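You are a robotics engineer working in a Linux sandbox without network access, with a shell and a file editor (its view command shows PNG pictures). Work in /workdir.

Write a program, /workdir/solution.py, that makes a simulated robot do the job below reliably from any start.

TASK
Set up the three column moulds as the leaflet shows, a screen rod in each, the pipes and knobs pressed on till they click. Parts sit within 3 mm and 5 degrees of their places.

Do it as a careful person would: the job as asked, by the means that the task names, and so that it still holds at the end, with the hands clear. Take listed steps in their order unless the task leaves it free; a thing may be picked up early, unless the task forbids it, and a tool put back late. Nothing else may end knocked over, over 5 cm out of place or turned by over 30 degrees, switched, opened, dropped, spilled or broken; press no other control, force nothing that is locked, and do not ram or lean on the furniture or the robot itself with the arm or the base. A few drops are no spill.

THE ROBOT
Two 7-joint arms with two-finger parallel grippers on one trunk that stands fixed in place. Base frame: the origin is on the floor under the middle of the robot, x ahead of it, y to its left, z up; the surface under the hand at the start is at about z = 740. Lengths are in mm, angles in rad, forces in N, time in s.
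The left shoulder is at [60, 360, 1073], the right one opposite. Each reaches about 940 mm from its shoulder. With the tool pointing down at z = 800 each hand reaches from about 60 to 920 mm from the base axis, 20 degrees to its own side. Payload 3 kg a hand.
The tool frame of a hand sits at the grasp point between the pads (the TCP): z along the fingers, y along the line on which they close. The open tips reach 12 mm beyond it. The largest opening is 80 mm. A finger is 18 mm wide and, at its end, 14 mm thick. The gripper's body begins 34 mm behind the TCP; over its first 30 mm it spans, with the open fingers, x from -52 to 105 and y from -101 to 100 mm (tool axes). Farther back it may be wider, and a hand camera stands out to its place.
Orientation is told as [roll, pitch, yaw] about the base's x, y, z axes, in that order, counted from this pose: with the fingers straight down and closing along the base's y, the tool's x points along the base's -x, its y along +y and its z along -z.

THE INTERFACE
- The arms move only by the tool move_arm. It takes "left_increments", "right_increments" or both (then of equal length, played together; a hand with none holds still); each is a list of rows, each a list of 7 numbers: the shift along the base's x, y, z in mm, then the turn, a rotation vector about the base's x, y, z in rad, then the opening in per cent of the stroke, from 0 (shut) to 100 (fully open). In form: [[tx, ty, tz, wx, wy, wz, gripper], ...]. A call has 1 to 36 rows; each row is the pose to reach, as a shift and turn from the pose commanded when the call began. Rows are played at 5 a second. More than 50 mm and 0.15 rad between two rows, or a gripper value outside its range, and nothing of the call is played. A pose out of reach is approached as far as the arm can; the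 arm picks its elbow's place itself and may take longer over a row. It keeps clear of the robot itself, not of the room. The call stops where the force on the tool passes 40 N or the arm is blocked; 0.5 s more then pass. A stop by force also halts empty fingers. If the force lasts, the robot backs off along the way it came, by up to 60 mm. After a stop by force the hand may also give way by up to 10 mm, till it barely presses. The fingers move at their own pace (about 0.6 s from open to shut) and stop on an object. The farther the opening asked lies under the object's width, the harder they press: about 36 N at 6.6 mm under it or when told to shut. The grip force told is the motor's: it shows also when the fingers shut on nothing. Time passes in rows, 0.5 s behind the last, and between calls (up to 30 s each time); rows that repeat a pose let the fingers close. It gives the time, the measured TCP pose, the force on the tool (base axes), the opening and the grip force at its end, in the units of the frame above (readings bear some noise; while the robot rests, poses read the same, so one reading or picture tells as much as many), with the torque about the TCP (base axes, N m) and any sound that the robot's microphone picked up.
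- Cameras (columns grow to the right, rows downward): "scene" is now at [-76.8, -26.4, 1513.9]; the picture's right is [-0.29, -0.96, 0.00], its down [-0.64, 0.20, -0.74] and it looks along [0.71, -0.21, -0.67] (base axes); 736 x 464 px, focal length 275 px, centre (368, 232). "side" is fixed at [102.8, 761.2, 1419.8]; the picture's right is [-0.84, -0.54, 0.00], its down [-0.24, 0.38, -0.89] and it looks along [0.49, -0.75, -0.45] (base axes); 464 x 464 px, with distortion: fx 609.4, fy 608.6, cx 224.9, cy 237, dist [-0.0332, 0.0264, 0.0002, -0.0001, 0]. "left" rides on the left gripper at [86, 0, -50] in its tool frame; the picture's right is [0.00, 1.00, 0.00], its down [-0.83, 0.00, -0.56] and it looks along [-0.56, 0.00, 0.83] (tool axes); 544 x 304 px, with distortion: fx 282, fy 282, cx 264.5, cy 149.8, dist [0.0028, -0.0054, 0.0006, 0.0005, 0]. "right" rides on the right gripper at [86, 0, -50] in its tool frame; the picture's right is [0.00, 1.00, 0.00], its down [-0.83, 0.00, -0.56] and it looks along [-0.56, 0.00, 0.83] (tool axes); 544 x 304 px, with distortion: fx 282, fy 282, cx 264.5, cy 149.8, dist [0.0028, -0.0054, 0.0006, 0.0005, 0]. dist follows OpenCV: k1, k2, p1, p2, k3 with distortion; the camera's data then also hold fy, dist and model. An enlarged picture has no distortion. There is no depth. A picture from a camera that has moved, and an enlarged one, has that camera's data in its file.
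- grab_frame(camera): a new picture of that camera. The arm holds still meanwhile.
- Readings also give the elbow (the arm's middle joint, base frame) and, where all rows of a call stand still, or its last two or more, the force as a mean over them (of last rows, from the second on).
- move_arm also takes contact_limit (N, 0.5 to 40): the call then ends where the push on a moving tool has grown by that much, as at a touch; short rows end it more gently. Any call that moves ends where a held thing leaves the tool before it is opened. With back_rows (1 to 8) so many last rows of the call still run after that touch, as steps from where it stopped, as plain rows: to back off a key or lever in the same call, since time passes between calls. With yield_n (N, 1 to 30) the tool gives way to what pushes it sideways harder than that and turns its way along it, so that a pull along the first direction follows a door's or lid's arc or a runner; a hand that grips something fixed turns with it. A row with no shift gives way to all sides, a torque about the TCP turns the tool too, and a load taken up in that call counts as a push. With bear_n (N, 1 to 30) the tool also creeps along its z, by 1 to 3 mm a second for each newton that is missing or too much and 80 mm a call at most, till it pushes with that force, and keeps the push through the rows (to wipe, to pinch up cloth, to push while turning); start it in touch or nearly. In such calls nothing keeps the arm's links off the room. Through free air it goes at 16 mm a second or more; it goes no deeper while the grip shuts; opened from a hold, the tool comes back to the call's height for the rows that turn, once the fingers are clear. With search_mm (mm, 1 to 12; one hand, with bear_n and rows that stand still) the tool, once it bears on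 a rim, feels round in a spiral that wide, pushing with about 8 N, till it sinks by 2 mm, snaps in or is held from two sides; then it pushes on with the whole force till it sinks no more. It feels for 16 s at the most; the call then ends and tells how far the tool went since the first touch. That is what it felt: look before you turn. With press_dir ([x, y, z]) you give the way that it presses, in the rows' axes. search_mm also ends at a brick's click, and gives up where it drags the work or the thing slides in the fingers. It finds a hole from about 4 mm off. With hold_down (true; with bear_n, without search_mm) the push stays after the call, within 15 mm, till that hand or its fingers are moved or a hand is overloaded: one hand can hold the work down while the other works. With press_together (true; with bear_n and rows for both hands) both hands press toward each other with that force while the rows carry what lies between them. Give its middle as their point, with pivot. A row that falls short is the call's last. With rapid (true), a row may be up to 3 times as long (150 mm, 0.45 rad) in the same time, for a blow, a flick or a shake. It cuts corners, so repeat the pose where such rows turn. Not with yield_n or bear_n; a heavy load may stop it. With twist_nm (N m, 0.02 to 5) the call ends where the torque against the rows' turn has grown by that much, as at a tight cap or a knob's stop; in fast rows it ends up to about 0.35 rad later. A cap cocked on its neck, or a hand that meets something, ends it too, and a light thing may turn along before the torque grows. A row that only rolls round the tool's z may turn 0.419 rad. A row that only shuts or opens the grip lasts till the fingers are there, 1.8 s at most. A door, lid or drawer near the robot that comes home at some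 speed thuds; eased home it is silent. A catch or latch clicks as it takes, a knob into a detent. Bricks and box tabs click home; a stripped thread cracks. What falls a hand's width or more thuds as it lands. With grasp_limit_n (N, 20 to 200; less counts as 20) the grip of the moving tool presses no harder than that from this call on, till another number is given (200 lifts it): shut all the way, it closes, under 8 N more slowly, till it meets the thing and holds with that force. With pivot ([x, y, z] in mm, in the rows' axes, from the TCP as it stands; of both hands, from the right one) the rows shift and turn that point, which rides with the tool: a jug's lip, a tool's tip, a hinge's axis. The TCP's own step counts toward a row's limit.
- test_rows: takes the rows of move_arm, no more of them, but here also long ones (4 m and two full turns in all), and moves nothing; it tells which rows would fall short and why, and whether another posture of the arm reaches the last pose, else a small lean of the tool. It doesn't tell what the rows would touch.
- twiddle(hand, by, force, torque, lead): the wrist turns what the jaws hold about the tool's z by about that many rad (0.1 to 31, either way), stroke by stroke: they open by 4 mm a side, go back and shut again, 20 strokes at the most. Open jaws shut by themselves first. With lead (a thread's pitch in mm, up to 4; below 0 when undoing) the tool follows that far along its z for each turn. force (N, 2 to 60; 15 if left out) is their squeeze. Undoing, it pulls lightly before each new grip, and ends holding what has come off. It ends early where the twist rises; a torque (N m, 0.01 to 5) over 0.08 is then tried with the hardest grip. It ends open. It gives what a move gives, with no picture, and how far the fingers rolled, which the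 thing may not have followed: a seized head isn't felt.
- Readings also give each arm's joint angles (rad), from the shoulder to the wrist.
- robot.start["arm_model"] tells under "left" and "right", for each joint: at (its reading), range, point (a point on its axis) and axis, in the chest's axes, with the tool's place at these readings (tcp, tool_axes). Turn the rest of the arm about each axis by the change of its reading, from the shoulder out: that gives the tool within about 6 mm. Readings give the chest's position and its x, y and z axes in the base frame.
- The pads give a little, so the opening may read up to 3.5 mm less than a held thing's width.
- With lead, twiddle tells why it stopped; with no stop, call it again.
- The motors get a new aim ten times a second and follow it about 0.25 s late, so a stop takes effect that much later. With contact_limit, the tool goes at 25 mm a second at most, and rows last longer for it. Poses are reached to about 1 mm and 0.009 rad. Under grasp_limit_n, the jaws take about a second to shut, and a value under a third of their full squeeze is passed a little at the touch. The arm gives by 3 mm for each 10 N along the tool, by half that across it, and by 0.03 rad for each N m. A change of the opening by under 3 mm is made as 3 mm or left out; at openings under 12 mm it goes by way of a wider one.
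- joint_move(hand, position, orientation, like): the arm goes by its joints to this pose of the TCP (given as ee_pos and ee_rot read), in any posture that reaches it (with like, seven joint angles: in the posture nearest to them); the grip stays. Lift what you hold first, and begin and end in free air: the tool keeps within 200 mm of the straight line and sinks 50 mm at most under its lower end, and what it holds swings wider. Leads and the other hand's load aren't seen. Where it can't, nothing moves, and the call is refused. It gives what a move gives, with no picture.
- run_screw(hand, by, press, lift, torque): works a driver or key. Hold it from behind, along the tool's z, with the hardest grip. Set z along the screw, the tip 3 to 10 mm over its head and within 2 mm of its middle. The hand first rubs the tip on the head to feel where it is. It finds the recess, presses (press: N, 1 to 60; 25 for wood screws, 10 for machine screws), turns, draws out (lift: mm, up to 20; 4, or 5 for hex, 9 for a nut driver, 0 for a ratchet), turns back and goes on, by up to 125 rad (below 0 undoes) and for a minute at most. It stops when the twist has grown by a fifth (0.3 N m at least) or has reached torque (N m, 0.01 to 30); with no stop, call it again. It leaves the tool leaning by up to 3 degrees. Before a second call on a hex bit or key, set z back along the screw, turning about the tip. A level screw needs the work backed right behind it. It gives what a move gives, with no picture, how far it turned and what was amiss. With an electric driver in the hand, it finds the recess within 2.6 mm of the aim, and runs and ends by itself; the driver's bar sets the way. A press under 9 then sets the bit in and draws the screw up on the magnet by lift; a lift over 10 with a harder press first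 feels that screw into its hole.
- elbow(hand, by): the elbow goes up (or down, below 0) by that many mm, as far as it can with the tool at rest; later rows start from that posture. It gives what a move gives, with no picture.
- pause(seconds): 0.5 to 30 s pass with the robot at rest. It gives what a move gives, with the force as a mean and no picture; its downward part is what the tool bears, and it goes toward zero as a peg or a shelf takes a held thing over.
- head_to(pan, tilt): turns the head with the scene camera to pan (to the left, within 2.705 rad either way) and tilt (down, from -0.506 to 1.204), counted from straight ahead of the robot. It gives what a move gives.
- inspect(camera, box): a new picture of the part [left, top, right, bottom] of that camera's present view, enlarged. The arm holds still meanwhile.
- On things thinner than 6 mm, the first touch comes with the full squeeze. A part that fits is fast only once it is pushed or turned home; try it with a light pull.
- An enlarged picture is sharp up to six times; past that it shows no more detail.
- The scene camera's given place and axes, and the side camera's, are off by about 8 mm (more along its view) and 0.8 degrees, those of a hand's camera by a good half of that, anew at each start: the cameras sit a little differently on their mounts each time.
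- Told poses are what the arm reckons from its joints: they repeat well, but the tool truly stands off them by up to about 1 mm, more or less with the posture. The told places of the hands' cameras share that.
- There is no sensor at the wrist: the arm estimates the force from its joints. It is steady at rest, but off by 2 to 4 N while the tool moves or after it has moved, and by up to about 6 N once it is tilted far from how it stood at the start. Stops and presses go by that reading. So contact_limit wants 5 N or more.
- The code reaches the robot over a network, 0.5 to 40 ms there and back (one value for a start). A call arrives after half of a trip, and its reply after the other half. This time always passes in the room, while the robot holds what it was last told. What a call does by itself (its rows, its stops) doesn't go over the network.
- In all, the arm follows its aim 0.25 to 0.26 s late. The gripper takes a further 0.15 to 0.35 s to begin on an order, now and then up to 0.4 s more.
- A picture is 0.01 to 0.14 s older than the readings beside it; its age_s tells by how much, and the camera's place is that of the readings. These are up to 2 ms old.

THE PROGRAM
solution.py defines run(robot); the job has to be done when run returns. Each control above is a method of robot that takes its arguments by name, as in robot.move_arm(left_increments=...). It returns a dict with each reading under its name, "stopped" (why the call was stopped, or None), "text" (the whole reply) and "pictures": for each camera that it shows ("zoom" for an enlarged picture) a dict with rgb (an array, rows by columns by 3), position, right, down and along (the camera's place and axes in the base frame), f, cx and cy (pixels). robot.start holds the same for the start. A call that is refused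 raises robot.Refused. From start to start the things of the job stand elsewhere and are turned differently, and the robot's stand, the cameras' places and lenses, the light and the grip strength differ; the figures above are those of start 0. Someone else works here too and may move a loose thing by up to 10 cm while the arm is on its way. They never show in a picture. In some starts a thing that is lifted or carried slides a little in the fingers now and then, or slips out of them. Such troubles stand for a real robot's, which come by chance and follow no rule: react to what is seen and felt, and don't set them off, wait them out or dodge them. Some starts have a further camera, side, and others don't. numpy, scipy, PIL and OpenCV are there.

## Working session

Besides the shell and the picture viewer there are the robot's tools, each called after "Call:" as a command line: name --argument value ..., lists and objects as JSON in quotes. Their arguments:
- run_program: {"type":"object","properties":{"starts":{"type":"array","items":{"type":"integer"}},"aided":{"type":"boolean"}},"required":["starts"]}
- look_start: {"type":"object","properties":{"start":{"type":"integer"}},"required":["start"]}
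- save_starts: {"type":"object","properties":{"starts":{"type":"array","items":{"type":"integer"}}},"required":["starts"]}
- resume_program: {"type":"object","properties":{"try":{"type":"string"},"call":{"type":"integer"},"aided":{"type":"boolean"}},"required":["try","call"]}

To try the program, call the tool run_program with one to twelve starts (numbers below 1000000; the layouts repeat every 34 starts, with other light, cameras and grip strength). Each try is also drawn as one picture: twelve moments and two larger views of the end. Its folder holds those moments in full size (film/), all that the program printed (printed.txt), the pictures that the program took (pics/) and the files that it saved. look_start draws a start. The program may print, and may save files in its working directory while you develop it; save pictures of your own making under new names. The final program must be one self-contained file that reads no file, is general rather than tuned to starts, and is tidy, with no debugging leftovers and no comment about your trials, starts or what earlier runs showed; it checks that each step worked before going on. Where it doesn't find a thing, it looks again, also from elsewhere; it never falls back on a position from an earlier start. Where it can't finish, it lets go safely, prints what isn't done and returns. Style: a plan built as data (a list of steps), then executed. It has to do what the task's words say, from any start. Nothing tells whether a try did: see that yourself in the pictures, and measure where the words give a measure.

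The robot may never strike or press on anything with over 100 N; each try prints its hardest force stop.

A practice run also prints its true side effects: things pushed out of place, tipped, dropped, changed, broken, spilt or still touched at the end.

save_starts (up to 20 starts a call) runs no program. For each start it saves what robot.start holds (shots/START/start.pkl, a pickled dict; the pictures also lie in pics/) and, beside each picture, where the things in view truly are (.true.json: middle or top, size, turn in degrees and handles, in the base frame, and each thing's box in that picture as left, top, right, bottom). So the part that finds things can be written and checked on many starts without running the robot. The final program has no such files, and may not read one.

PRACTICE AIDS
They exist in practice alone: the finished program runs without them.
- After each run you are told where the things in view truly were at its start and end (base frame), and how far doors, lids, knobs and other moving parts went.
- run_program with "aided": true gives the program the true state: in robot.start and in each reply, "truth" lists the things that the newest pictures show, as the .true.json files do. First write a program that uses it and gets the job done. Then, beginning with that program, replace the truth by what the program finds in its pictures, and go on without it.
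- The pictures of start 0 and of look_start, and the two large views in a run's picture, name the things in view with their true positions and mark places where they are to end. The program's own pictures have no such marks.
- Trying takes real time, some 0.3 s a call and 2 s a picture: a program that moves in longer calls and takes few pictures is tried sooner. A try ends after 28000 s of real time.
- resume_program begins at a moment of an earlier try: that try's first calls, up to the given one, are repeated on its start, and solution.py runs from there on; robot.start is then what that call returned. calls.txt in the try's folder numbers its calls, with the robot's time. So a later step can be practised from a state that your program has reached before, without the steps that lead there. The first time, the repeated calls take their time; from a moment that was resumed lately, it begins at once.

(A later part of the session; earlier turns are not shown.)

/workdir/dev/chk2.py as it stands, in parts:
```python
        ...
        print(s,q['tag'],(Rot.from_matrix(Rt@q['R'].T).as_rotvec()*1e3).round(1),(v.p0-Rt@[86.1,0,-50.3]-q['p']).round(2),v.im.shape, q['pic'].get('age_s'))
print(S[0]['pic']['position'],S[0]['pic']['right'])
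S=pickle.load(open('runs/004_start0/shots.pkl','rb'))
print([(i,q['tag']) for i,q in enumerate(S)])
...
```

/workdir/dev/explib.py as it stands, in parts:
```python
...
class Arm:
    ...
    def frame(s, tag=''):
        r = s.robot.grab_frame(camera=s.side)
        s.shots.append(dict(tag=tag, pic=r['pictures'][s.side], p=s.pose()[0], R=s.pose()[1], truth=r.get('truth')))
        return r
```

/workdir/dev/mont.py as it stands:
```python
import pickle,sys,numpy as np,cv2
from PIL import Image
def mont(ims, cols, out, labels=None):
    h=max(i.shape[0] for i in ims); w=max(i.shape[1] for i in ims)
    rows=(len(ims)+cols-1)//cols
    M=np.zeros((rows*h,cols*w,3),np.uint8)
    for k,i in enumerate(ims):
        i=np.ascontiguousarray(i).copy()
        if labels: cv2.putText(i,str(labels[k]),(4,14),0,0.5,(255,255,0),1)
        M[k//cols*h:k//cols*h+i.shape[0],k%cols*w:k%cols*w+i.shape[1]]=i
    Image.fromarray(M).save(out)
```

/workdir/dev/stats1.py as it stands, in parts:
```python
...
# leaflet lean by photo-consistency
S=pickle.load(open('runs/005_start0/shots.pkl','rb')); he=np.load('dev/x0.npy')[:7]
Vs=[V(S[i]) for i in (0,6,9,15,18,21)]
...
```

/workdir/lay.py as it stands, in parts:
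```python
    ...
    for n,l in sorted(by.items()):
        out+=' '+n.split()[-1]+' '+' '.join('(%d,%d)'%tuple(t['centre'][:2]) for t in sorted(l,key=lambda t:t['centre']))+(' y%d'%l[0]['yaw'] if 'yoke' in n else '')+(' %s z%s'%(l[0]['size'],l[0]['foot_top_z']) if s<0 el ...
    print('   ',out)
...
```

View /workdir/pics/m.png

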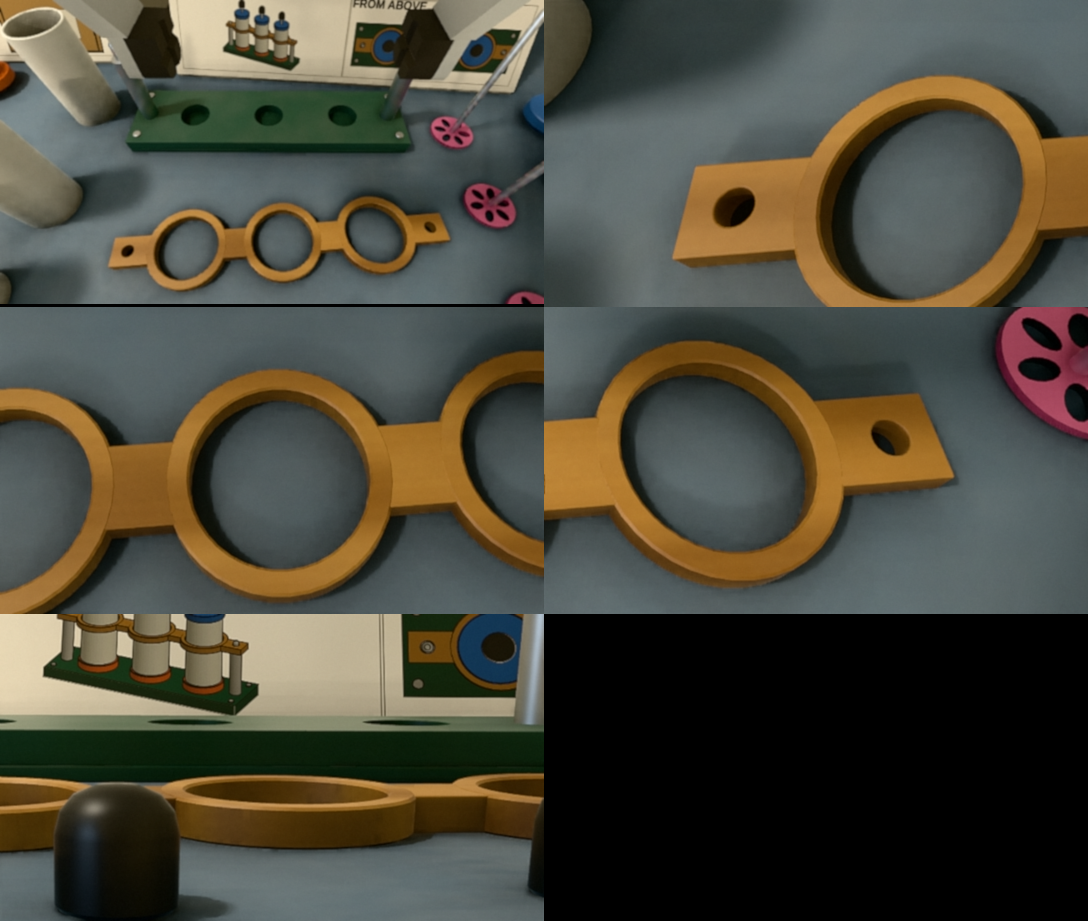

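```bash
mkdir -p /workdir/src; cd /workdir; cat > src/a_shapes.py <<'E'
"""Sets up the three column moulds: bungs, pipes, yoke, screen rods, lids and knobs.

Lengths are in mm and poses are 4 x 4 matrices in the robot's base frame. The parts are found
by fitting their outlines to pictures from the hand cameras, which are first calibrated on the
fixed base plate. Each part is looked at again between the fingers and over its place.
"""
from collections import namedtuple
from itertools import product

import cv2
import numpy as np
from numpy.linalg import inv, norm
from scipy import ndimage
from scipy.spatial import ConvexHull, cKDTree
from scipy.spatial.transform import Rotation

BENCH = 740.0


# ---------------------------------------------------------------- geometry

def shift(x=0.0, y=0.0, z=0.0):
    pose = np.eye(4)
    pose[:3, 3] = x, y, z
    return pose


def spin(x=0.0, y=0.0, z=0.0):
    pose = np.eye(4)
    pose[:3, :3] = Rotation.from_rotvec([x, y, z]).as_matrix()
    return pose


def turn_of(pose):
    return Rotation.from_matrix(pose[:3, :3]).as_rotvec()


def place_of(pose):
    return pose[:3, 3].copy()


def tilt_of(pose):
    return np.arccos(np.clip(pose[2, 2], -1, 1))


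def heading_of(pose):
    return np.arctan2(-pose[0, 1], pose[1, 1])


def apply(pose, points):
    return np.asarray(points) @ pose[:3, :3].T + pose[:3, 3]


def ramp(value, low, high):
    return np.clip((value - low) / (high - low), 0, 1)


def wrap(angle, period=2 * np.pi):
    return (angle + period / 2) % period - period / 2


DOWN = np.diag([-1.0, 1.0, -1.0, 1.0])


def tool_pose(x, y, z, yaw=0.0, lean=0.0):
    """The tool pointing down, leant about the line on which the fingers close."""
    return shift(x, y, z) @ spin(z=yaw) @ spin(y=lean) @ DOWN


def circle(radius, z, x=0.0, y=0.0):
    angle = np.linspace(0, 2 * np.pi, 64, endpoint=False)
    return np.c_[x + radius * np.cos(angle), y + radius * np.sin(angle), np.full(64, float(z))]


def lathe(profile, x=0.0, y=0.0):
    return np.vstack([circle(radius, z, x, y) for radius, z in profile])


def cuboid(xs, ys, zs):
    return np.array(list(product(xs, ys, zs)), float)


def skin(corners, step=5.0):
    """Points spread over the surface of a convex piece."""
    planes = np.unique(ConvexHull(corners).equations.round(3), axis=0)
    axes = [np.linspace(a, b, int((b - a) / step) + 2)
            for a, b in zip(corners.min(0), corners.max(0))]
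    grid = cuboid(*axes)
    heights = grid @ planes[:, :3].T + planes[:, 3]
    height = heights.max(1)
    onto = grid - height[:, None] * planes[heights.argmax(1), :3]
    return onto[abs(height) < step / 2]


def resample(loop, step):
    closed = np.vstack([loop, loop[:1]])
    along = np.r_[0, np.cumsum(norm(np.diff(closed, axis=0), axis=1))]
    marks = np.linspace(0, along[-1], max(12, int(along[-1] / step)), endpoint=False)
    return np.column_stack([np.interp(marks, along, column) for column in closed.T])


# ---------------------------------------------------------------- the parts

# Colours, told by log red/green (a), log blue/green (b) and log brightness (v), all counted
# from the colour of the bench.
TINTS = {
    "orange": lambda a, b, v: ramp(a, 0.35, 0.6) * ramp(b, -0.1, -0.3),
    "ochre": lambda a, b, v: ramp(a, 0.15, 0.3) * ramp(a, 0.7, 0.55) * ramp(b, -0.25, -0.45),
    "pink": lambda a, b, v: ramp(a, 0.2, 0.45) * ramp(b, -0.15, 0.0),
    "blue": lambda a, b, v: ramp(b - a, 0.25, 0.55),
    "green": lambda a, b, v: ramp(a + b, -0.15, -0.35) * ramp(a, 0.02, -0.08),
    "black": lambda a, b, v: ramp(v, -0.2, -0.7) * ramp(a - b, -0.15, 0.1) * ramp(a, -0.15, 0.0)
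    * ramp(a, 0.45, 0.3),
    "pale": lambda a, b, v: ramp(a - b, 0.07, 0.17) * ramp(a - b, 0.65, 0.45)
    * ramp(a, 0.0, 0.05) * ramp(v, -0.25, 0.45),
    "bright": lambda a, b, v: 2.5 * v,
}

# A way to hold a part: the width between the pads, the lowest height of the finger tips above
# the part's foot, the place along the part, the closing directions, the gap left on each side
# before closing, and whether the part can be set in its place when held so.
Hold = namedtuple("Hold", "width low y yaws gap final")
ROUND = tuple(np.radians(np.arange(0, 360, 15)))


class Shape:
    """A part as convex pieces, with bores through it and rims that show on its faces."""

    def __init__(self, name, tint, pieces, level, metal=(), bores=(), rims=(), holds=(),
                 turns=ROUND):
        self.name, self.tint, self.level = name, tint, level
        self.pieces = [(piece, tint) for piece in pieces] + [(piece, None) for piece in metal]
        self.bores, self.rims, self.holds, self.turns = bores, rims, holds, turns
        self.round = turns is ROUND
        self.cloud = np.vstack([skin(piece) for piece, _ in self.pieces])
        self.height = self.cloud[:, 2].max()


def bore(radius, low, high, y=0.0):
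    return circle(radius, low, y=y), circle(radius, high, y=y)


# A rim is a circle, the side of it that is brighter (1 inside, -1 outside), and the way it faces.
PITCH, POST, PLATE = 80.0, 126.0, 18.0
SOCKETS = (PITCH, 0.0, -PITCH)
BASE = Shape(
    "base", "green", [cuboid((-38, 38), (-145, 145), (0, PLATE))], PLATE,
    metal=[lathe(profile, y=y) for y in (POST, -POST)
           for profile in ([(8, PLATE), (8, 90)], [(4, 90), (4, 103), (2, 107)])],
    rims=[(circle(15.5, PLATE, y=y), -1, 1) for y in SOCKETS]
    + [(circle(3.75, PLATE + 1.7, x, y), 1, 1) for x in (28, -28) for y in (135, -135)],
    turns=(0, np.pi))
BUNG = Shape(
    "bung", "orange",
    [lathe([(13, 0), (15, 2), (15, 10)]), lathe([(27, 10), (28, 11), (28, 21), (27, 22)]),
     lathe([(22, 22), (22, 30), (19.5, 34)])], 19,
    holds=[Hold(44, 23, 0, ROUND, 9, True), Hold(56, 14, 0, ROUND, 8, True)])
PIPE = Shape(
    "pipe", "pale", [lathe([(24.9, 0), (24.9, 110)])], 110, bores=[bore(22.3, 0, 110)],
    rims=[(circle(22.3, 110), -1, 1), (circle(22.3, 0), -1, -1)],
    holds=[Hold(50, 84, 0, ROUND, 9, True)])
YOKE = Shape(
    "yoke", "ochre",
    [cuboid((-13, 13), (-141, 141), (0, 10))]
    + [lathe([(31.3, 0), (32, 0.7), (32, 9.3), (31.3, 10)], y=y) for y in SOCKETS], 8,
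    bores=[bore(26, 0.7, 9.3, y) for y in SOCKETS] + [bore(5, 0, 10, y) for y in (POST, -POST)],
    holds=[Hold(64, 2.5, 0, (np.pi / 2, -np.pi / 2), 8, True)]
    + [Hold(31, 2.5, y, (0, np.pi), 9, False) for y in (PITCH / 2, -PITCH / 2)],
    turns=(0, np.pi))
ROD = Shape(
    "rod", "pink", [lathe([(21.6, 0), (21.6, 4)])], 3,
    metal=[lathe([(3, 4), (3, 139), (1.5, 142)])], holds=[Hold(6, 106, 0, ROUND, 12, True)])
LID = Shape(
    "lid", "blue",
    [lathe([(19, 0), (22, 3), (22, 8)]), lathe([(27, 8), (28, 9), (28, 19), (27, 20)])], 15,
    rims=[(circle(3.7, 20), -1, 1)], holds=[Hold(56, 11, 0, ROUND, 9, True)])
KNOB = Shape(
    "knob", "black",
    [lathe([(10.5, 0), (11.5, 1), (11.5, 13.5), (10.3, 18), (7, 21), (3, 22)])], 11,
    holds=[Hold(23, 3, 0, ROUND, 9, True)])
KIT = {BASE: 1, BUNG: 3, PIPE: 3, YOKE: 1, ROD: 3, LID: 3, KNOB: 3}


class Thing:
    def __init__(self, shape, pose):
        self.shape, self.pose = shape, pose
        self.seated = shape is BASE

    def cloud(self):
        return apply(self.pose, self.shape.cloud)


def finger_boxes(opening):
    return [((-x, x), tuple(sorted((side * opening / 2, side * (opening / 2 + thick)))), zs)
            for side in (1, -1) for x, thick, zs in ((9, 15, (-6, 12)), (10.5, 28, (-34, -6)))]

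E
cat > src/b_vision.py <<'E'

# ---------------------------------------------------------------- vision

CELL = 2.0
XS, YS = np.arange(480, 1040, CELL), np.arange(-880, 320, CELL)
CELLS = np.stack(np.meshgrid(XS, YS, [0.0], indexing="ij"), -1)[:, :, 0].astype(np.float32)
Edges = namedtuple("Edges", "points slopes gaps weights clear")
Match = namedtuple("Match", "seen share")


def fill(image, outline, value):
    corners = np.int32(np.clip(outline, -2e4, 2e4) * 16)
    cv2.fillConvexPoly(image, corners, value, shift=4)


def hull_of(pixels):
    return cv2.convexHull(np.float32(pixels), returnPoints=False)[:, 0]


def blot(size, hulls, holes):
    """The mask of some convex outlines, less what shows through both ends of each hole."""
    mask = np.zeros(size, np.uint8)
    for hull in hulls:
        fill(mask, hull, 1)
    for ends in holes:
        first, second = (blot(size, [end], ()) for end in ends)
        mask[cv2.erode(first & second, np.ones((2, 2))) > 0] = 0
    return mask


def sample(image, pixels):
    pixels = np.float32(np.clip(pixels, -1e4, 1e4))
    return cv2.remap(image, pixels[..., 0], pixels[..., 1], cv2.INTER_LINEAR,
                     borderMode=cv2.BORDER_REPLICATE)


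class Camera:
    """What is learnt about a hand's camera: how it is off its told pose, and the bench's colour."""

    def __init__(self):
        self.error = np.eye(4)
        self.bench = None


class View:
    """A picture with the pose of the camera and of the fingers that show in it."""

    def __init__(self, camera, picture, tool, opening):
        self.camera, self.tool = camera, tool
        self.f = picture["f"]
        self.centre = np.array([picture["cx"], picture["cy"]]) - 0.5
        rgb = np.ascontiguousarray(picture["rgb"])
        if picture.get("dist") is not None:
            lens = np.array([[self.f, 0, self.centre[0]], [0, self.f, self.centre[1]], [0, 0, 1]])
            maps = cv2.initUndistortRectifyMap(lens, np.array(picture["dist"], float), None, lens,
                                               rgb.shape[1::-1], cv2.CV_32FC2)[0]
            rgb = sample(rgb, maps)
        self.rgb, self.size = np.float32(rgb), rgb.shape[:2]
        axes = np.column_stack([picture[name] for name in ("right", "down", "along")])
        self.told = shift(*picture["position"]) @ spin(*turn_of(axes))
        self.fingers = [apply(tool, cuboid(*(np.add(span, (-1.5, 1.5)) for span in box)))
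                        for box in finger_boxes(opening)]
        if camera.bench is None:
            camera.bench = self.bench_colour()

    def pose(self):
        return self.told @ self.camera.error

    def project(self, points):
        """The pixels at which points show; those behind the camera land far outside."""
        local = apply(inv(self.pose()), points)
        return self.centre + self.f * local[..., :2] / np.maximum(local[..., 2:], 2.0)

    def inside(self, pixels, margin=0):
        return ((pixels > margin) & (pixels < np.array(self.size[::-1]) - 1 - margin)).all(-1)

    def bench_colour(self):
        pixels = self.project(CELLS[40:180:3, ::3] + (0, 0, BENCH))
        colours = sample(cv2.blur(self.rgb, (3, 3)), pixels)[self.inside(pixels)]
        logs = np.log(colours + 6)
        hues = logs[:, ::2] - logs[:, 1:2]
        crowd = cKDTree(hues).query_ball_point(hues, 0.04, return_length=True)
        return np.median(colours[norm(hues - hues[crowd.argmax()], axis=1) < 0.06], axis=0)

    def colours(self, rgb):
        red, green, blue = np.moveaxis(np.log((rgb + 6) / (self.camera.bench + 6)), -1, 0)
        return red - green, blue - green, (red + green + blue) / 3

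    def mask(self, thing, pieces):
        corners = [self.project(apply(thing.pose, piece)) for piece in pieces]
        holes = [[self.project(apply(thing.pose, end)) for end in ends]
                 for ends in thing.shape.bores]
        return blot(self.size, [pixels[hull_of(pixels)] for pixels in corners], holes)

    def cover(self, things):
        """For each pixel, the top height of the tallest piece or finger that shows in it."""
        tops = np.zeros(self.size, np.float32)
        for thing in things:
            if not self.inside(self.project(thing.cloud()[::7]), -30).any():
                continue
            pieces = [piece for piece, _ in thing.shape.pieces]
            for group in [pieces] if thing.shape.bores else [[piece] for piece in pieces]:
                top = apply(thing.pose, np.vstack(group))[:, 2].max()
                np.maximum(tops, self.mask(thing, group) * np.float32(top), out=tops)
        for finger in self.fingers:
            pixels = self.project(finger)
            fill(tops, pixels[hull_of(pixels)], 1e4)
        return cv2.dilate(tops, np.ones((5, 5)))

    def outline(self, thing):
        """Yields the tint, points, pixels and outward normals of a thing's edges in this view."""
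        shape, eye = thing.shape, place_of(self.pose())
        loops = []
        for piece, tint in shape.pieces:
            points = apply(thing.pose, piece)
            loops.append((points[hull_of(self.project(points))], 1, tint))
        loops += [(apply(thing.pose, end), -1, shape.tint) for ends in shape.bores for end in ends]
        for rim, side, facing in shape.rims:
            points = apply(thing.pose, rim)
            if facing * (eye - points[0]) @ thing.pose[:3, 2] > 0:
                loops.append((points, side, "bright"))
        own = self.mask(thing, [piece for piece, _ in shape.pieces])
        groups = {}
        for loop, side, tint in loops:
            points = resample(loop, 1.5 if shape.round else 2.5)
            pixels = self.project(points)
            ahead = np.roll(pixels, -1, 0) - np.roll(pixels, 1, 0)
            normals = ahead[:, ::-1] * (1, -1) / (norm(ahead, axis=1)[:, None] + 1e-9)
            normals *= side * np.sign(((pixels - pixels.mean(0)) * normals).sum())
            free = sample(own, (pixels + 2 * normals)[None])[0] == 0
            groups.setdefault(tint, []).append(
                np.c_[points, pixels, normals][free | (tint == "bright")])
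        for tint, parts in groups.items():
            table = np.vstack(parts)
            yield tint, table[:, :3], table[:, 3:5], table[:, 5:]

    def edges(self, thing, window, cover):
        """Looks for the thing's edges within a window (mm) of where its pose puts them."""
        to_camera, found, total = inv(self.pose()), [], 0
        for tint, points, pixels, normals in self.outline(thing):
            total += len(points) * (tint is not None)
            keep = self.inside(pixels, 4) & (sample(cover, pixels[None])[0] < points[:, 2] + 3)
            if not keep.any():
                continue
            points, pixels, normals = points[keep], pixels[keep], normals[keep]
            local = apply(to_camera, points)
            grain = local[:, 2] / self.f
            gaps, weights, clear = self.search(pixels, normals, window / np.median(grain), tint)
            slopes = np.c_[normals, -(normals * local[:, :2]).sum(1) / local[:, 2]]
            found.append((points, slopes, gaps * grain, weights * (1 if tint else 0.3), clear))
        if not found:
            return None, 0.0
        edges = Edges(*(np.concatenate(column) for column in zip(*found)))
        return edges, edges.clear.sum() / max(total, 1)

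    def search(self, pixels, normals, window, tint):
        """The offset of the best edge along each normal, its weight, and whether it tells."""
        window = max(window, 1.5)
        steps = np.arange(-window - 4, window + 4.1, 0.5)
        lines = pixels[:, None] + steps[:, None] * normals[:, None]
        across = (normals[:, ::-1] * (1, -1))[:, None]
        profile = sum(sample(self.rgb, lines + k * across) for k in (-1, 0, 1)) / 3
        rise = 2 * norm(ndimage.gaussian_filter1d(profile, 1.6, axis=1, order=1), axis=2)
        contrast, clear = np.ones_like(rise), np.zeros(len(pixels), bool)
        if tint:
            level = ndimage.uniform_filter1d(TINTS[tint](*self.colours(profile)), 3, axis=1)
            contrast = np.clip(np.roll(level, 5, 1) - np.roll(level, -5, 1), 0, 1)
            middle = len(steps) // 2
            clear = (level[:, middle + 5:].min(1) < 0.5) | (tint == "bright")
        before, after = np.roll(rise, 1, 1), np.roll(rise, -1, 1)
        peak = (rise >= before) & (rise > after) & (abs(steps) <= window + 1)
        merit = peak * np.sqrt(rise) * (contrast + 0.05) * np.exp(-0.5 * (steps / window) ** 2)
        best = np.arange(len(pixels)), merit.argmax(1)
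        bend = np.minimum(before[best] - 2 * rise[best] + after[best], -1e-6)
        gaps = steps[best[1]] + np.clip(0.25 * (before[best] - after[best]) / bend, -0.5, 0.5)
        weights = peak[best] * ramp(rise[best], 1.0, 5.0) * ramp(contrast[best], 0.02, 0.3)
        return gaps, weights, clear

    def match(self, thing, others):
        """How much of a thing's outline can be judged, and the share of that which shows."""
        grain = norm(place_of(thing.pose) - place_of(self.pose())) / self.f
        near = max(0.7, 1.1 * grain)
        edges, seen = self.edges(thing, near, self.cover(others))
        if edges is None or edges.clear.sum() < 12:
            return Match(0.0, 0.0)
        return Match(seen, ((abs(edges.gaps) < near) & (edges.weights > 0.3))[edges.clear].mean())

    def from_above(self, image, height):
        """An image of this view laid onto the grid of cells at a height, and where it is valid."""
        pixels = self.project(CELLS + np.float32((0, 0, height)))
        return sample(np.float32(image), pixels), self.inside(pixels)


def fit(views, things, others, spread, windows, frame=None, camera_spread=(0,) * 6):
    """Moves things, and the camera if it is given a spread, till the outlines lie on the edges.

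    A spread tells how far each of three shifts and three turns is expected to be off, along the
    base's axes at the thing's foot unless a frame is given.
    """
    camera, error = views[0].camera, views[0].camera.error
    starts = [thing.pose for thing in things]
    frames = [shift(*place_of(pose)) if frame is None else frame for pose in starts]
    scale = np.r_[camera_spread, np.tile(spread, len(things))]
    covers = {(view, thing): view.cover([other for other in others if other is not thing])
              for view in views for thing in things}
    state = np.zeros(len(scale))
    for window in windows:
        rows, gaps, weights = [], [], []
        for (view, thing), cover in covers.items():
            edges, _ = view.edges(thing, window, cover)
            if edges is None:
                continue
            k = things.index(thing)
            own = edges.slopes @ view.pose()[:3, :3].T @ frames[k][:3, :3]
            block = np.zeros((len(own), len(scale)))
            block[:, :3] = -edges.slopes
            block[:, 3:6] = -np.cross(apply(inv(view.pose()), edges.points), edges.slopes)
            block[:, 6 * k + 6:6 * k + 9] = own
            block[:, 6 * k + 9:6 * k + 12] = np.cross(apply(inv(frames[k]), edges.points), own)
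            rows.append(block * scale)
            gaps.append(edges.gaps)
            weights.append(edges.weights)
        if not rows:
            return
        rows, gaps, weights = np.vstack(rows), np.concatenate(gaps), np.concatenate(weights)
        step = np.zeros(len(scale))
        for slack in (1.0, 0.5, 0.3, 0.3):
            trust = 4 * weights / (1 + ((gaps - rows @ step) / (slack * window)) ** 2)
            trust /= max(1.0, window) ** 2
            step = np.linalg.solve(rows.T * trust @ rows + np.eye(len(scale)),
                                   rows.T * trust @ gaps - state)
        state += step
        moves = [shift(*move[:3]) @ spin(*move[3:]) for move in (state * scale).reshape(-1, 6)]
        camera.error = error @ moves[0]
        for thing, start, axes, move in zip(things, starts, frames, moves[1:]):
            thing.pose = axes @ move @ inv(axes) @ start


def template(shape, pose):
    """A filter that answers to the shape seen from above, with other colours round it."""
    half = int((norm(apply(pose, shape.cloud)[:, :2], axis=1).max() + 12) / CELL)

    def flat(points):
        return apply(pose, points)[:, 1::-1] / CELL + half

    pieces = [flat(piece) for piece, tint in shape.pieces if tint]
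    body = blot((2 * half + 1,) * 2, [piece[hull_of(piece)] for piece in pieces],
                [[flat(end) for end in ends] for ends in shape.bores])
    away = ndimage.distance_transform_edt(body == 0) * CELL
    border = (away > 3) & (away < 11)
    return np.float32(body / body.sum() - border / border.sum())


def candidates(view, shape, most=6):
    """Likely poses of a shape standing on the bench, the best first."""
    tint = TINTS[shape.tint](*view.colours(view.rgb))
    image, valid = view.from_above(tint, BENCH + shape.level)
    image *= valid
    poses = [spin(z=yaw) for yaw in ([0] if shape.round else np.radians(np.arange(-90, 90, 4)))]
    scores = np.array([cv2.filter2D(image, -1, template(shape, pose)) for pose in poses])
    best, found = scores.max(0), []
    while len(found) < most and best.max() > 0.15:
        i, j = np.unravel_index(best.argmax(), best.shape)
        found.append(shift(XS[i], YS[j], BENCH) @ poses[scores[:, i, j].argmax()])
        cv2.circle(best, (int(j), int(i)), int((20 if shape.round else 50) / CELL), 0, -1)
    return found

E
cat > dev/t1.py <<'E'
import sys,pickle,time; sys.path.insert(0,'dev')
from mont import mont
exec(open('src/a_shapes.py').read()+open('src/b_vision.py').read())
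np.set_printoptions(precision=2,suppress=True,linewidth=160)
def T(q):
    t=np.eye(4); t[:3,:3]=q['R']; t[:3,3]=q['p']; return t
def mkview(cam,q,w=80): return View(cam,q['pic'],T(q),w)
def draw(v,things,k=1,others=None,window=1):
    im=cv2.resize(np.uint8(v.rgb),None,fx=k,fy=k,interpolation=cv2.INTER_CUBIC)
    for t in things:
        e,_=v.edges(t,window,v.cover([o for o in (things if others is None else others) if o is not t]))
        if e is None: continue
        for u,w,g in zip(v.project(e.points),e.weights,e.gaps):
            cv2.circle(im,tuple(np.int32(((u+.5)*k-.5)*16)),8,(0,255,255) if w>.25 and abs(g)<window else (255,0,0),-1,cv2.LINE_AA,4)
    for f in v.fingers:
        p=v.project(f); cv2.polylines(im,[np.int32(p[hull_of(p)]*k)],True,(255,255,0))
    return cv2.rotate(im,cv2.ROTATE_180)
SH={s.name:s for s in KIT}
def truth_things(tr):
    out=[]
    for t in tr:
        s=SH[t['name'].split()[-1]]
        out.append(Thing(s,shift(*t['centre'][:2],t['foot_top_z'][0])@spin(z=wrap(np.radians(t['yaw']+90),np.pi) if s is YOKE else 0)))
    return out
E
cat > dev/t2.py <<'E'
exec(open('dev/t1.py').read())
ims=[]; CAL={}
for s in (1,2,3,4,6,10,11,14):
    S=pickle.load(open(f'runs/006_start{s}/shots.pkl','rb'))
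    cam=Camera(); t0=time.time()
    Vs=[mkview(cam,S[i]) for i in (1,0,2)]
    base=Thing(BASE,candidates(Vs[0],BASE)[0]); t1=time.time()
    c0=place_of(base.pose),heading_of(base.pose)
    C=[mkview(cam,q) for q in S if q['tag']=='cal']
    fit(C,[base],[],(10,10,0,0,0,.05),(12,10,8,6,4),camera_spread=(8,8,8,0,0,0))
    fit(C,[base],[],(3,3,.5,0,0,.02),(3,2,1,.7,.5,.5),camera_spread=(4,4,4,.01,.01,.01))
    print(s,cam.bench,c0,'->',place_of(base.pose),round(heading_of(base.pose),4),place_of(cam.error),turn_of(cam.error)*1e3,[np.round(v.match(base,[]),2) for v in C],round(t1-t0,2),round(time.time()-t1,2))
    CAL[s]=(cam.error,cam.bench,base.pose)
    if s in (1,6): ims+=[draw(v,[base]) for v in C]
pickle.dump(CAL,open('dev/cal.pkl','wb'))
mont(ims,2,'pics/m.png')
E
python dev/t2.py; python -c "
import pickle;import numpy as np;np.set_printoptions(precision=3,suppress=True,linewidth=160)
for k,v in pickle.load(open('/workdir/dev/he.pkl','rb')).items(): print(k,v[:3],v[3:6]*1e3,v[7:11])"
```

```text
1 [118.77 120.82 120.46] (array([ 818., -310.,  740.]), np.float64(-0.03490658503988659)) -> [ 825.68 -309.86  740.15] -0.0007 [-1.77  0.5   0.71] [-0.72  1.09 -4.54] [array([0.99, 0.96]), array([0.81, 0.77]), array([0.99, 0.96]), array([0.79, 0.79])] 0.4 0.22
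2 [111.35 122.9  128.98] (array([ 818., -314.,  740.]), np.float64(-0.03490658503988659)) -> [ 824.53 -309.92  740.45] -0.0035 [ 0.86 -1.16  0.22] [ 4.24  3.32 -7.8 ] [array([0.99, 0.97]), array([0.8 , 0.91]), array([0.99, 0.96]), array([0.77, 0.8 ])] 0.34 0.21
3 [109.59 131.49 147.7 ] (array([ 818., -310.,  740.]), np.float64(-0.03490658503988659)) -> [ 824.55 -310.54  741.31] 0.0007 [-2.29 -3.61 -0.3 ] [-1.73 -1.01  0.06] [array([0.98, 0.98]), array([0.79, 0.79]), array([0.96, 0.94]), array([0.77, 0.87])] 0.31 0.2
4 [109.74 119.56 124.75] (array([ 820., -308.,  740.]), np.float64(0.03490658503988659)) -> [ 824.65 -310.53  741.89] 0.0019 [-2.32 -1.57 -1.61] [-0.72 -0.15 -5.11] [array([0.99, 0.97]), array([0.82, 0.88]), array([0.98, 0.95]), array([0.77, 0.83])] 0.31 0.21
6 [ 91.19 102.76 107.31] (array([ 812., -310.,  740.]), np.float64(0.03490658503988659)) -> [ 823.31 -309.56  740.7 ] -0.0002 [ -1.15   0.84 -13.16] [-3.97 -7.45 12.15] [array([0.99, 0.97]), array([0.84, 0.86]), array([0.99, 0.96]), array([0.81, 0.89])] 0.31 0.21
10 [105.98 117.99 124.98] (array([ 818., -310.,  740.]), np.float64(-0.03490658503988659)) -> [ 824.24 -309.86  740.42] -0.0026 [-0.39 -1.71  1.72] [-3.92 -3.58  6.75] [array([0.99, 1.  ]), array([0.82, 0.8 ]), array([0.98, 0.97]), array([0.78, 0.81])] 0.32 0.21
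11 [ 95.   106.03 108.18] (array([ 818., -314.,  740.]), np.float64(0.03490658503988659)) -> [ 825.28 -309.75  740.26] -0.0005 [-0.94 -1.06 -4.2 ] [-5.41  9.53  1.98] [array([1.  , 0.95]), array([0.82, 0.76]), array([0.99, 0.93]), array([0.8, 0.8])] 0.31 0.21
14 [114.47 132.46 151.06] (array([ 822., -306.,  740.]), np.float64(-0.03490658503988659)) -> [ 825.88 -308.87  741.09] 0.0053 [-6.34 -0.78  4.  ] [4.15 8.21 2.71] [array([0.98, 0.96]), array([0.81, 0.74]), array([0.97, 0.96]), array([0.76, 0.89])] 0.31 0.21
1 [-2.679  1.038  1.018] [ 0.823  5.43  -7.539] [ 825.51  -309.64     0.004  758.245]
2 [ 0.385 -1.441  1.484] [  5.029   6.363 -12.555] [ 824.497 -309.762    0.002  757.491]
3 [-2.021 -2.965  0.367] [ 0.227 -1.678 -0.469] [ 824.666 -310.516    0.001  759.316]
4 [-1.601 -0.901 -1.299] [ 1.294 -2.577 -4.105] [ 824.681 -310.502   -0.     759.998]
6 [ -0.631   0.7   -12.631] [-3.929 -9.235 13.763] [ 823.313 -309.516   -0.003  758.551]
10 [-0.566 -1.399  2.345] [-2.714 -2.398  6.099] [ 824.256 -309.717   -0.001  758.348]
11 [-1.056 -0.795 -3.991] [-4.86   9.822  2.747] [ 825.24  -309.747   -0.001  758.399]
14 [-6.065  0.239  4.398] [7.546 7.136 3.624] [ 825.889 -308.872    0.004  759.045]
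```

View /workdir/pics/m.png

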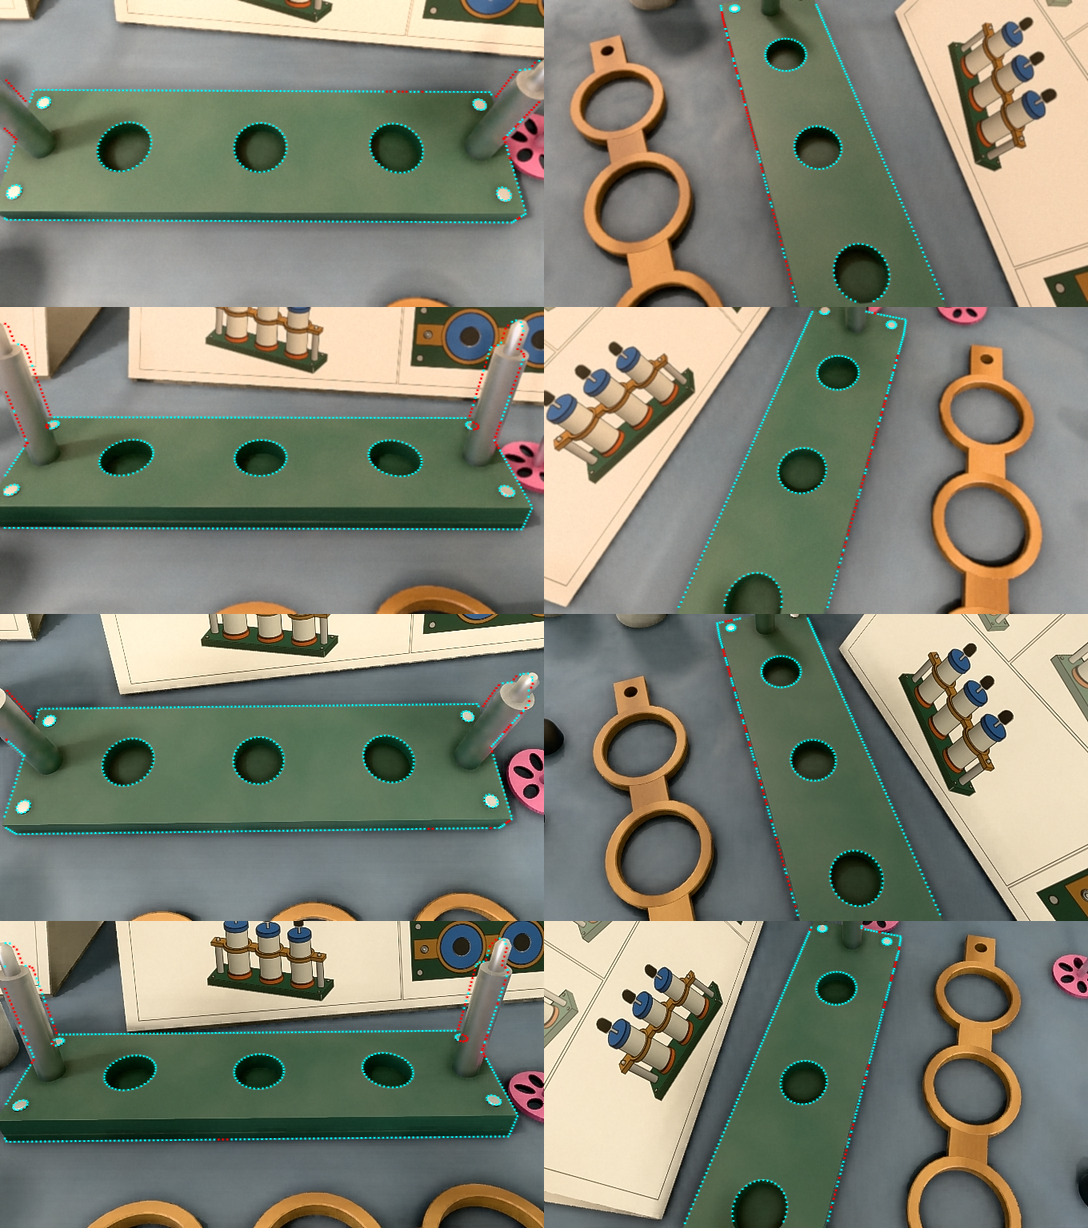

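```bash
cd /workdir; cat > dev/shp.py <<'E'
exec(open('dev/t1.py').read())
from scipy.optimize import least_squares
import copy
_skin=skin
def skin(c,step=5): return c
def shapefit(items,make,p0,free,posedof,windows=(2,1.5,1,.7,.5),sig=None):
    """items: list of (view, pose, others); every view gets its own pose"""
    p=np.array(p0,float); poses=[it[1].copy() for it in items]; nd=len(posedof)
    def posed(T0,d):
        v=np.zeros(6); v[posedof]=d; F=shift(*place_of(T0))
        return F@shift(*v[:3])@spin(*(v[3:]*.01))@inv(F)@T0
    for w in windows:
        sh=make(p); obs=[]
        for (v,_,oth),T0 in zip(items,poses):
            t=Thing(sh,T0); e,_=v.edges(t,w,v.cover(oth))
            ok=e.weights>.2; loc=apply(inv(v.pose()),e.points[ok]); g=loc[:,2]/v.f
            obs.append((v.project(e.points[ok])+e.slopes[ok,:2]*(e.gaps[ok]/g)[:,None],e.slopes[ok,:2],g))
        def res1(sh,k,T):
            v=items[k][0]; q,n,g=obs[k]
            O=list(v.outline(Thing(sh,T))); u=np.vstack([o[2] for o in O]); m=np.vstack([o[3] for o in O])
            _,i=cKDTree(np.c_[u,m*20]).query(np.c_[q,n*20])
            nn=m[i]+n; nn/=norm(nn,axis=1)[:,None]+1e-9
            return ((q-u[i])*nn).sum(1)*g
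        for it in range(2):
            sh=make(p); r=[res1(sh,k,T0) for k,T0 in enumerate(poses)]; N=np.cumsum([0]+[len(x) for x in r]); r=np.concatenate(r)
            J=np.zeros((len(r),len(free)+nd*len(items)))
            for a,j in enumerate(free):
                d=np.zeros(len(p)); d[j]=.2; s1,s2=make(p+d),make(p-d)
                J[:,a]=np.concatenate([res1(s1,k,T0)-res1(s2,k,T0) for k,T0 in enumerate(poses)])/.4
            for k,T0 in enumerate(poses):
                for a in range(nd):
                    d=np.zeros(nd); d[a]=.15
                    J[N[k]:N[k+1],len(free)+k*nd+a]=(res1(sh,k,posed(T0,d))-res1(sh,k,posed(T0,-d)))/.3
            W=1/(1+(r/(.35*w))**2)*(abs(J).max(1)<6)
            st=-np.linalg.solve(J.T*W@J+.3*np.eye(J.shape[1]),J.T*W@r)
            p[free]+=st[:len(free)]
            poses=[posed(T0,st[len(free)+k*nd:][:nd]) for k,T0 in enumerate(poses)]
    print('median |r|',np.median(abs(r)).round(3),'sd',(.15*np.sqrt(np.diag(inv(J.T*W@J+.01*np.eye(J.shape[1])))[:len(free)])).round(2))
    return p,poses
x0=np.load('dev/x0.npy'); cam0=Camera(); cam0.error=shift(*x0[:3])@spin(*x0[3:6]); cam0.bench=np.array([85.,98,100])
S4=pickle.load(open('runs/004_start0/shots.pkl','rb'))
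E
cat > dev/t3.py <<'E'
exec(open('dev/shp.py').read())
CAL=pickle.load(open('dev/cal.pkl','rb'))
names='hw hl plate post pr ph pinr pinh tip sr sx sy scr sz'.split()
def make(p):
    hw,hl,plate,post,pr,ph,pinr,pinh,tip,sr,sx,sy,scr,sz=p
    return Shape("base","green",[cuboid((-hw,hw),(-hl,hl),(18-plate,18))],18,
      metal=[lathe(pf,y=y) for y in (post,-post) for pf in ([(pr,18),(pr,ph)],[(pinr,ph),(pinr,pinh),(2,tip)])],
      rims=[(circle(sr,18,y=y),-1,1) for y in SOCKETS]+[(circle(scr,18+sz,x,y),1,1) for x in(sx,-sx) for y in(sy,-sy)],turns=(0,))
items=[]
for s in (1,3,6,14):
    S=pickle.load(open(f'runs/006_start{s}/shots.pkl','rb')); cam=Camera(); cam.error,cam.bench,B=CAL[s]
    items+=[(mkview(cam,q),B,[]) for q in S if q['tag']=='cal']
items+=[(mkview(cam0,S4[i]),shift(824.3,-310,740),[]) for i in (7,8,9,10,15,16,17,18)]
p,poses=shapefit(items,make,[38,145,18,127,8,90,4,103,107,15.5,28,135,3.75,1.7],list(range(14)),[0,1,2,3,4,5],windows=(2.5,2,1.5,1,.7))
print(dict(zip(names,p.round(2).tolist())))
sh=make(p)
mont([draw(items[k][0],[Thing(sh,poses[k])],window=.7) for k in (2,10,17,19,20,21,22,23)],2,'pics/m.png')
E
time python dev/t3.py
```

```text
median |r| 0.094 sd [0.01 0.02 0.02 0.02 0.01 0.03 0.02 0.07 0.05 0.   0.01 0.02 0.01 0.02]
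{'hw': 37.84, 'hl': 144.81, 'plate': 17.37, 'post': 127.94, 'pr': 8.05, 'ph': 90.16, 'pinr': 4.05, 'pinh': 104.11, 'tip': 107.26, 'sr': 15.51, 'sx': 28.0, 'sy': 135.0, 'scr': 3.78, 'sz': 1.71}
real	0m18.533s
user	0m19.738s
sys	0m0.139s
```

View /workdir/pics/m.png

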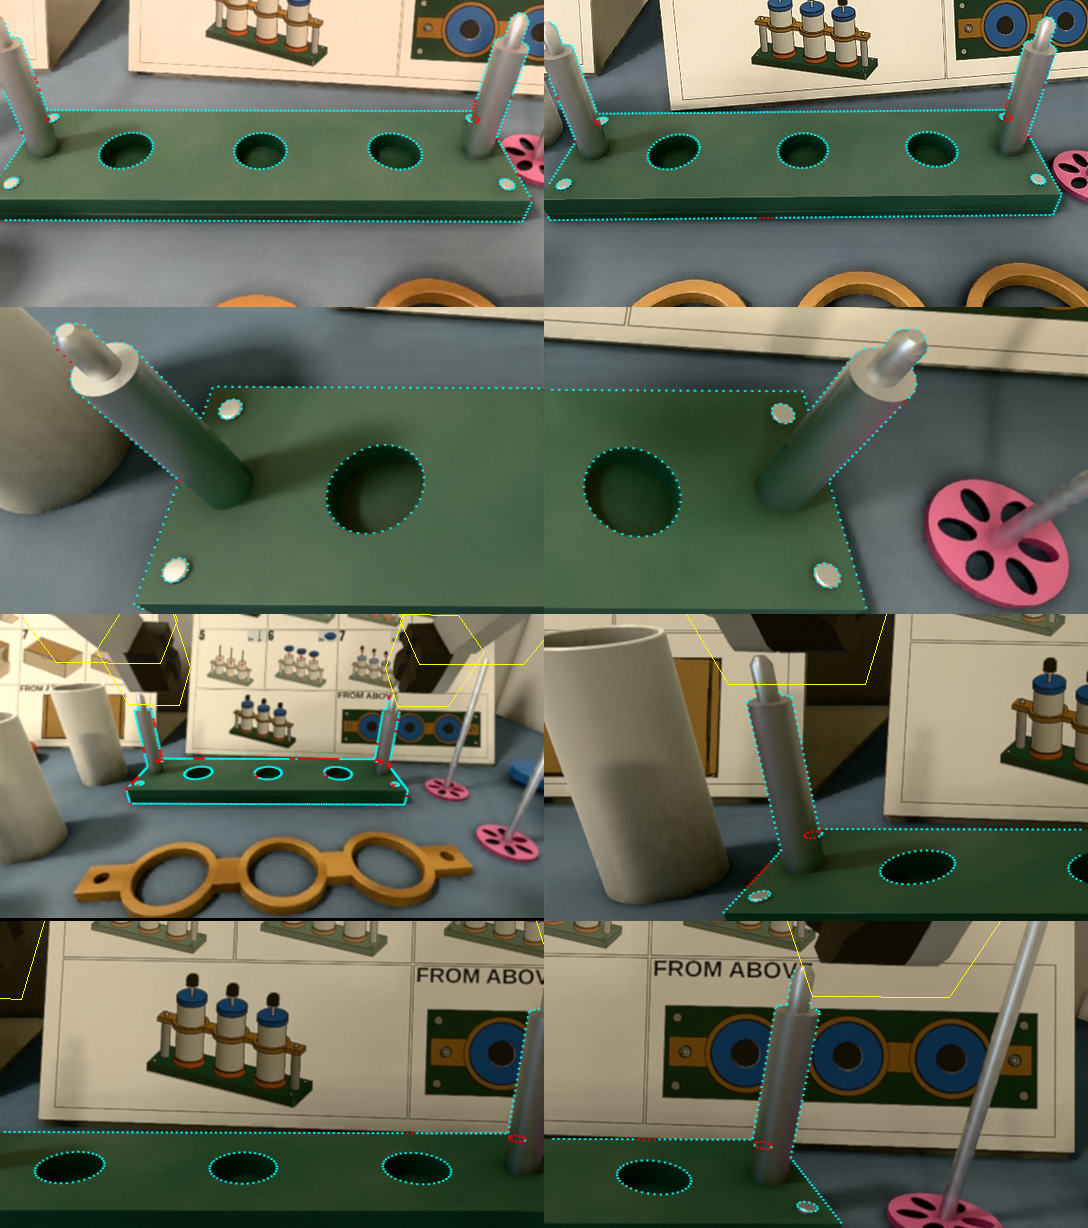

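```bash
cd /workdir; cat > dev/t4.py <<'E'
exec(open('dev/shp.py').read())
S8=pickle.load(open('runs/008_start0/shots.pkl','rb'))
print([(i,q['tag']) for i,q in enumerate(S8)])
tr={}
for f in ('scene','right','left','side'):
    import json
    for t in json.load(open(f'shots/0/pics/000_{f}.true.json'))['things']: tr[(t['name'],tuple(t['centre']))]=t
skin=_skin
TH=truth_things(tr.values())+[Thing(BASE,shift(824.3,-310,740))]
def skin(c,step=5): return c
ims=[]
def run(shape,names,make,p0,fixed,dof=[0,1,2]):
    items=[]
    for q in S4[11:]+S8[3:4]+S8[9:10]:
        v=mkview(cam0,q)
        if 'dist' in q['pic']: continue
        for t in TH:
            if t.shape is shape:
                oth=[o for o in TH if o is not t]; e,seen=v.edges(t,1,v.cover(oth))
                if seen>(.2 if shape is YOKE else .45) and norm(place_of(t.pose)-place_of(v.pose()))/v.f<.45:
                    tt=Thing(shape,t.pose); fit([v],[tt],oth,(2,2,.5,0,0,.02),(3,2,1)); items.append((v,tt.pose,oth))
    names=names.split()
    p,poses=shapefit(items,make,p0,[i for i,n in enumerate(names) if n not in fixed],dof,windows=(1.5,1,.7,.5,.4))
    print(shape.name,len(items),dict(zip(names,p.round(2).tolist())),[place_of(P)[2].round(1) for P in poses])
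    sh=make(p)
    o=np.argsort([norm(place_of(P)-place_of(it[0].pose()))/it[0].f for it,P in zip(items,poses)])
    for k in o[:2]: ims.append(draw(items[k][0],[Thing(sh,poses[k])],others=items[k][2],window=.4))
def yoke(p):
    hw,hl,h,hb,ro,c,ri,ci,rp,post=p
    return Shape("yoke","ochre",[cuboid((-hw,hw),(-hl,hl),(0,hb))]+[lathe([(ro-c,0),(ro,c),(ro,h-c),(ro-c,h)],y=y) for y in SOCKETS],8,
       bores=[bore(ri,ci,h-ci,y) for y in SOCKETS]+[bore(rp,0,hb,y) for y in(post,-post)],turns=(0,))
run(YOKE,'hw hl h hb ro c ri ci rp post',yoke,[13,141,10,10,32,.7,26,.7,5,128],[],[0,1,2,5])
def bung(p):
    r0,rs,z0,z1,z2,rf,c,rp,zp,rt,zt=p
    return Shape("bung","orange",[lathe([(r0,0),(rs,z0),(rs,z1)]),lathe([(rf-c,z1),(rf,z1+c),(rf,z2-c),(rf-c,z2)]),lathe([(rp,z2),(rp,zp),(rt,zt)])],19)
run(BUNG,'r0 rs z0 z1 z2 rf c rp zp rt zt',bung,[13,15,2,10,22,28,1,22,30,19.5,34],['rf','zt'])
def pipe(p):
    ro,ri,h,c,zi=p
    return Shape("pipe","pale",[lathe([(ro-c,0),(ro,c),(ro,h-c),(ro-c,h)])],110,bores=[bore(ri,0,h)],rims=[(circle(ri,zi),-1,1)])
run(PIPE,'ro ri h c zi',pipe,[24.9,22.3,110,.4,110],['h','zi'])
def rod(p):
    r,h,c,rs,zs,rt,zt=p
    return Shape("rod","pink",[lathe([(r-c,0),(r,c),(r,h-c),(r-c,h)])],3,metal=[lathe([(rs,4),(rs,zs),(rt,zt)])])
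run(ROD,'r h c rs zs rt zt',rod,[21.6,4,.4,3,139,1.5,142],['zt','zs','rt'],[0,1])
def lid(p):
    r0,rs,z0,z1,z2,rf,c,c2,rh=p
    return Shape("lid","blue",[lathe([(r0,0),(rs,z0),(rs,z1)]),lathe([(rf-c,z1),(rf,z1+c),(rf,z2-c2),(rf-c2,z2)])],15,rims=[(circle(rh,z2),-1,1)])
run(LID,'r0 rs z0 z1 z2 rf c c2 rh',lid,[19,22,3,8,20,28,.5,1,3.7],['rf','z2'])
def knob(p):
    c,r,z1,r2,r3,r4=p
    return Shape("knob","black",[lathe([(r-c,0),(r,c),(r,z1),(r2,17.5),(r3,20.5),(r4,22)])],11)
run(KNOB,'c r z1 r2 r3 r4',knob,[1,11.5,13.5,10.3,7.5,3],[],[0,1])
mont(ims,2,'pics/m.png')
E
time python dev/t4.py
```

```text
[(0, 'truth'), (1, 'rod placed'), (2, 'lid pre'), (3, 'lid open'), (4, 'lid held'), (5, 'lid held'), (6, 'lid over'), (7, 'lid over'), (8, 'truth'), (9, 'knob pre'), (10, 'knob open'), (11, 'knob held'), (12, 'knob held'), (13, 'knob over'), (14, 'knob over'), (15, 'truth'), (16, 'far'), (17, 'far'), (18, 'far')]
median |r| 0.054 sd [0.02 0.06 0.07 0.07 0.02 0.08 0.02 0.08 0.06 0.07]
yoke 5 {'hw': 11.8, 'hl': 140.67, 'h': 10.07, 'hb': 9.87, 'ro': 32.97, 'c': 0.87, 'ri': 26.05, 'ci': 0.9, 'rp': 5.19, 'post': 128.09} [np.float64(739.5), np.float64(739.2), np.float64(739.6), np.float64(739.4), np.float64(739.5)]
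median |r| 0.054 sd [0.22 0.07 0.22 0.07 0.06 0.08 0.04 0.21 0.13]
bung 4 {'r0': 13.34, 'rs': 15.05, 'z0': 1.83, 'z1': 10.02, 'z2': 21.9, 'rf': 28.0, 'c': 0.92, 'rp': 22.03, 'zp': 30.11, 'rt': 19.59, 'zt': 34.0} [np.float64(739.8), np.float64(739.3), np.float64(739.6), np.float64(739.5)]
median |r| 0.02 sd [0.19 0.17 0.08]
pipe 1 {'ro': 24.98, 'ri': 22.29, 'h': 110.0, 'c': 0.31, 'zi': 110.0} [np.float64(739.6)]Traceback (most recent call last):
  File "/workdir/dev/t4.py", line 44, in <module>
    run(ROD,'r h c rs zs rt zt',rod,[21.6,4,.4,3,139,1.5,142],['zt','zs','rt'],[0,1])
    ~~~^^^^^^^^^^^^^^^^^^^^^^^^^^^^^^^^^^^^^^^^^^^^^^^^^^^^^^^^^^^^^^^^^^^^^^^^^^^^^^
  File "/workdir/dev/t4.py", line 19, in run
    oth=[o for o in TH if o is not t]; e,seen=v.edges(t,1,v.cover(oth))
                                              ~~~~~~~^^^^^^^^^^^^^^^^^^
  File "<string>", line 338, in edges
  File "<string>", line 229, in sample
cv2.error: OpenCV(4.12.0) /io/opencv/modules/imgproc/src/imgwarp.cpp:1703: error: (-215:Assertion failed) !_map1.empty() in function 'remap'


real	0m5.310s
user	0m5.501s
sys	0m0.068s
```

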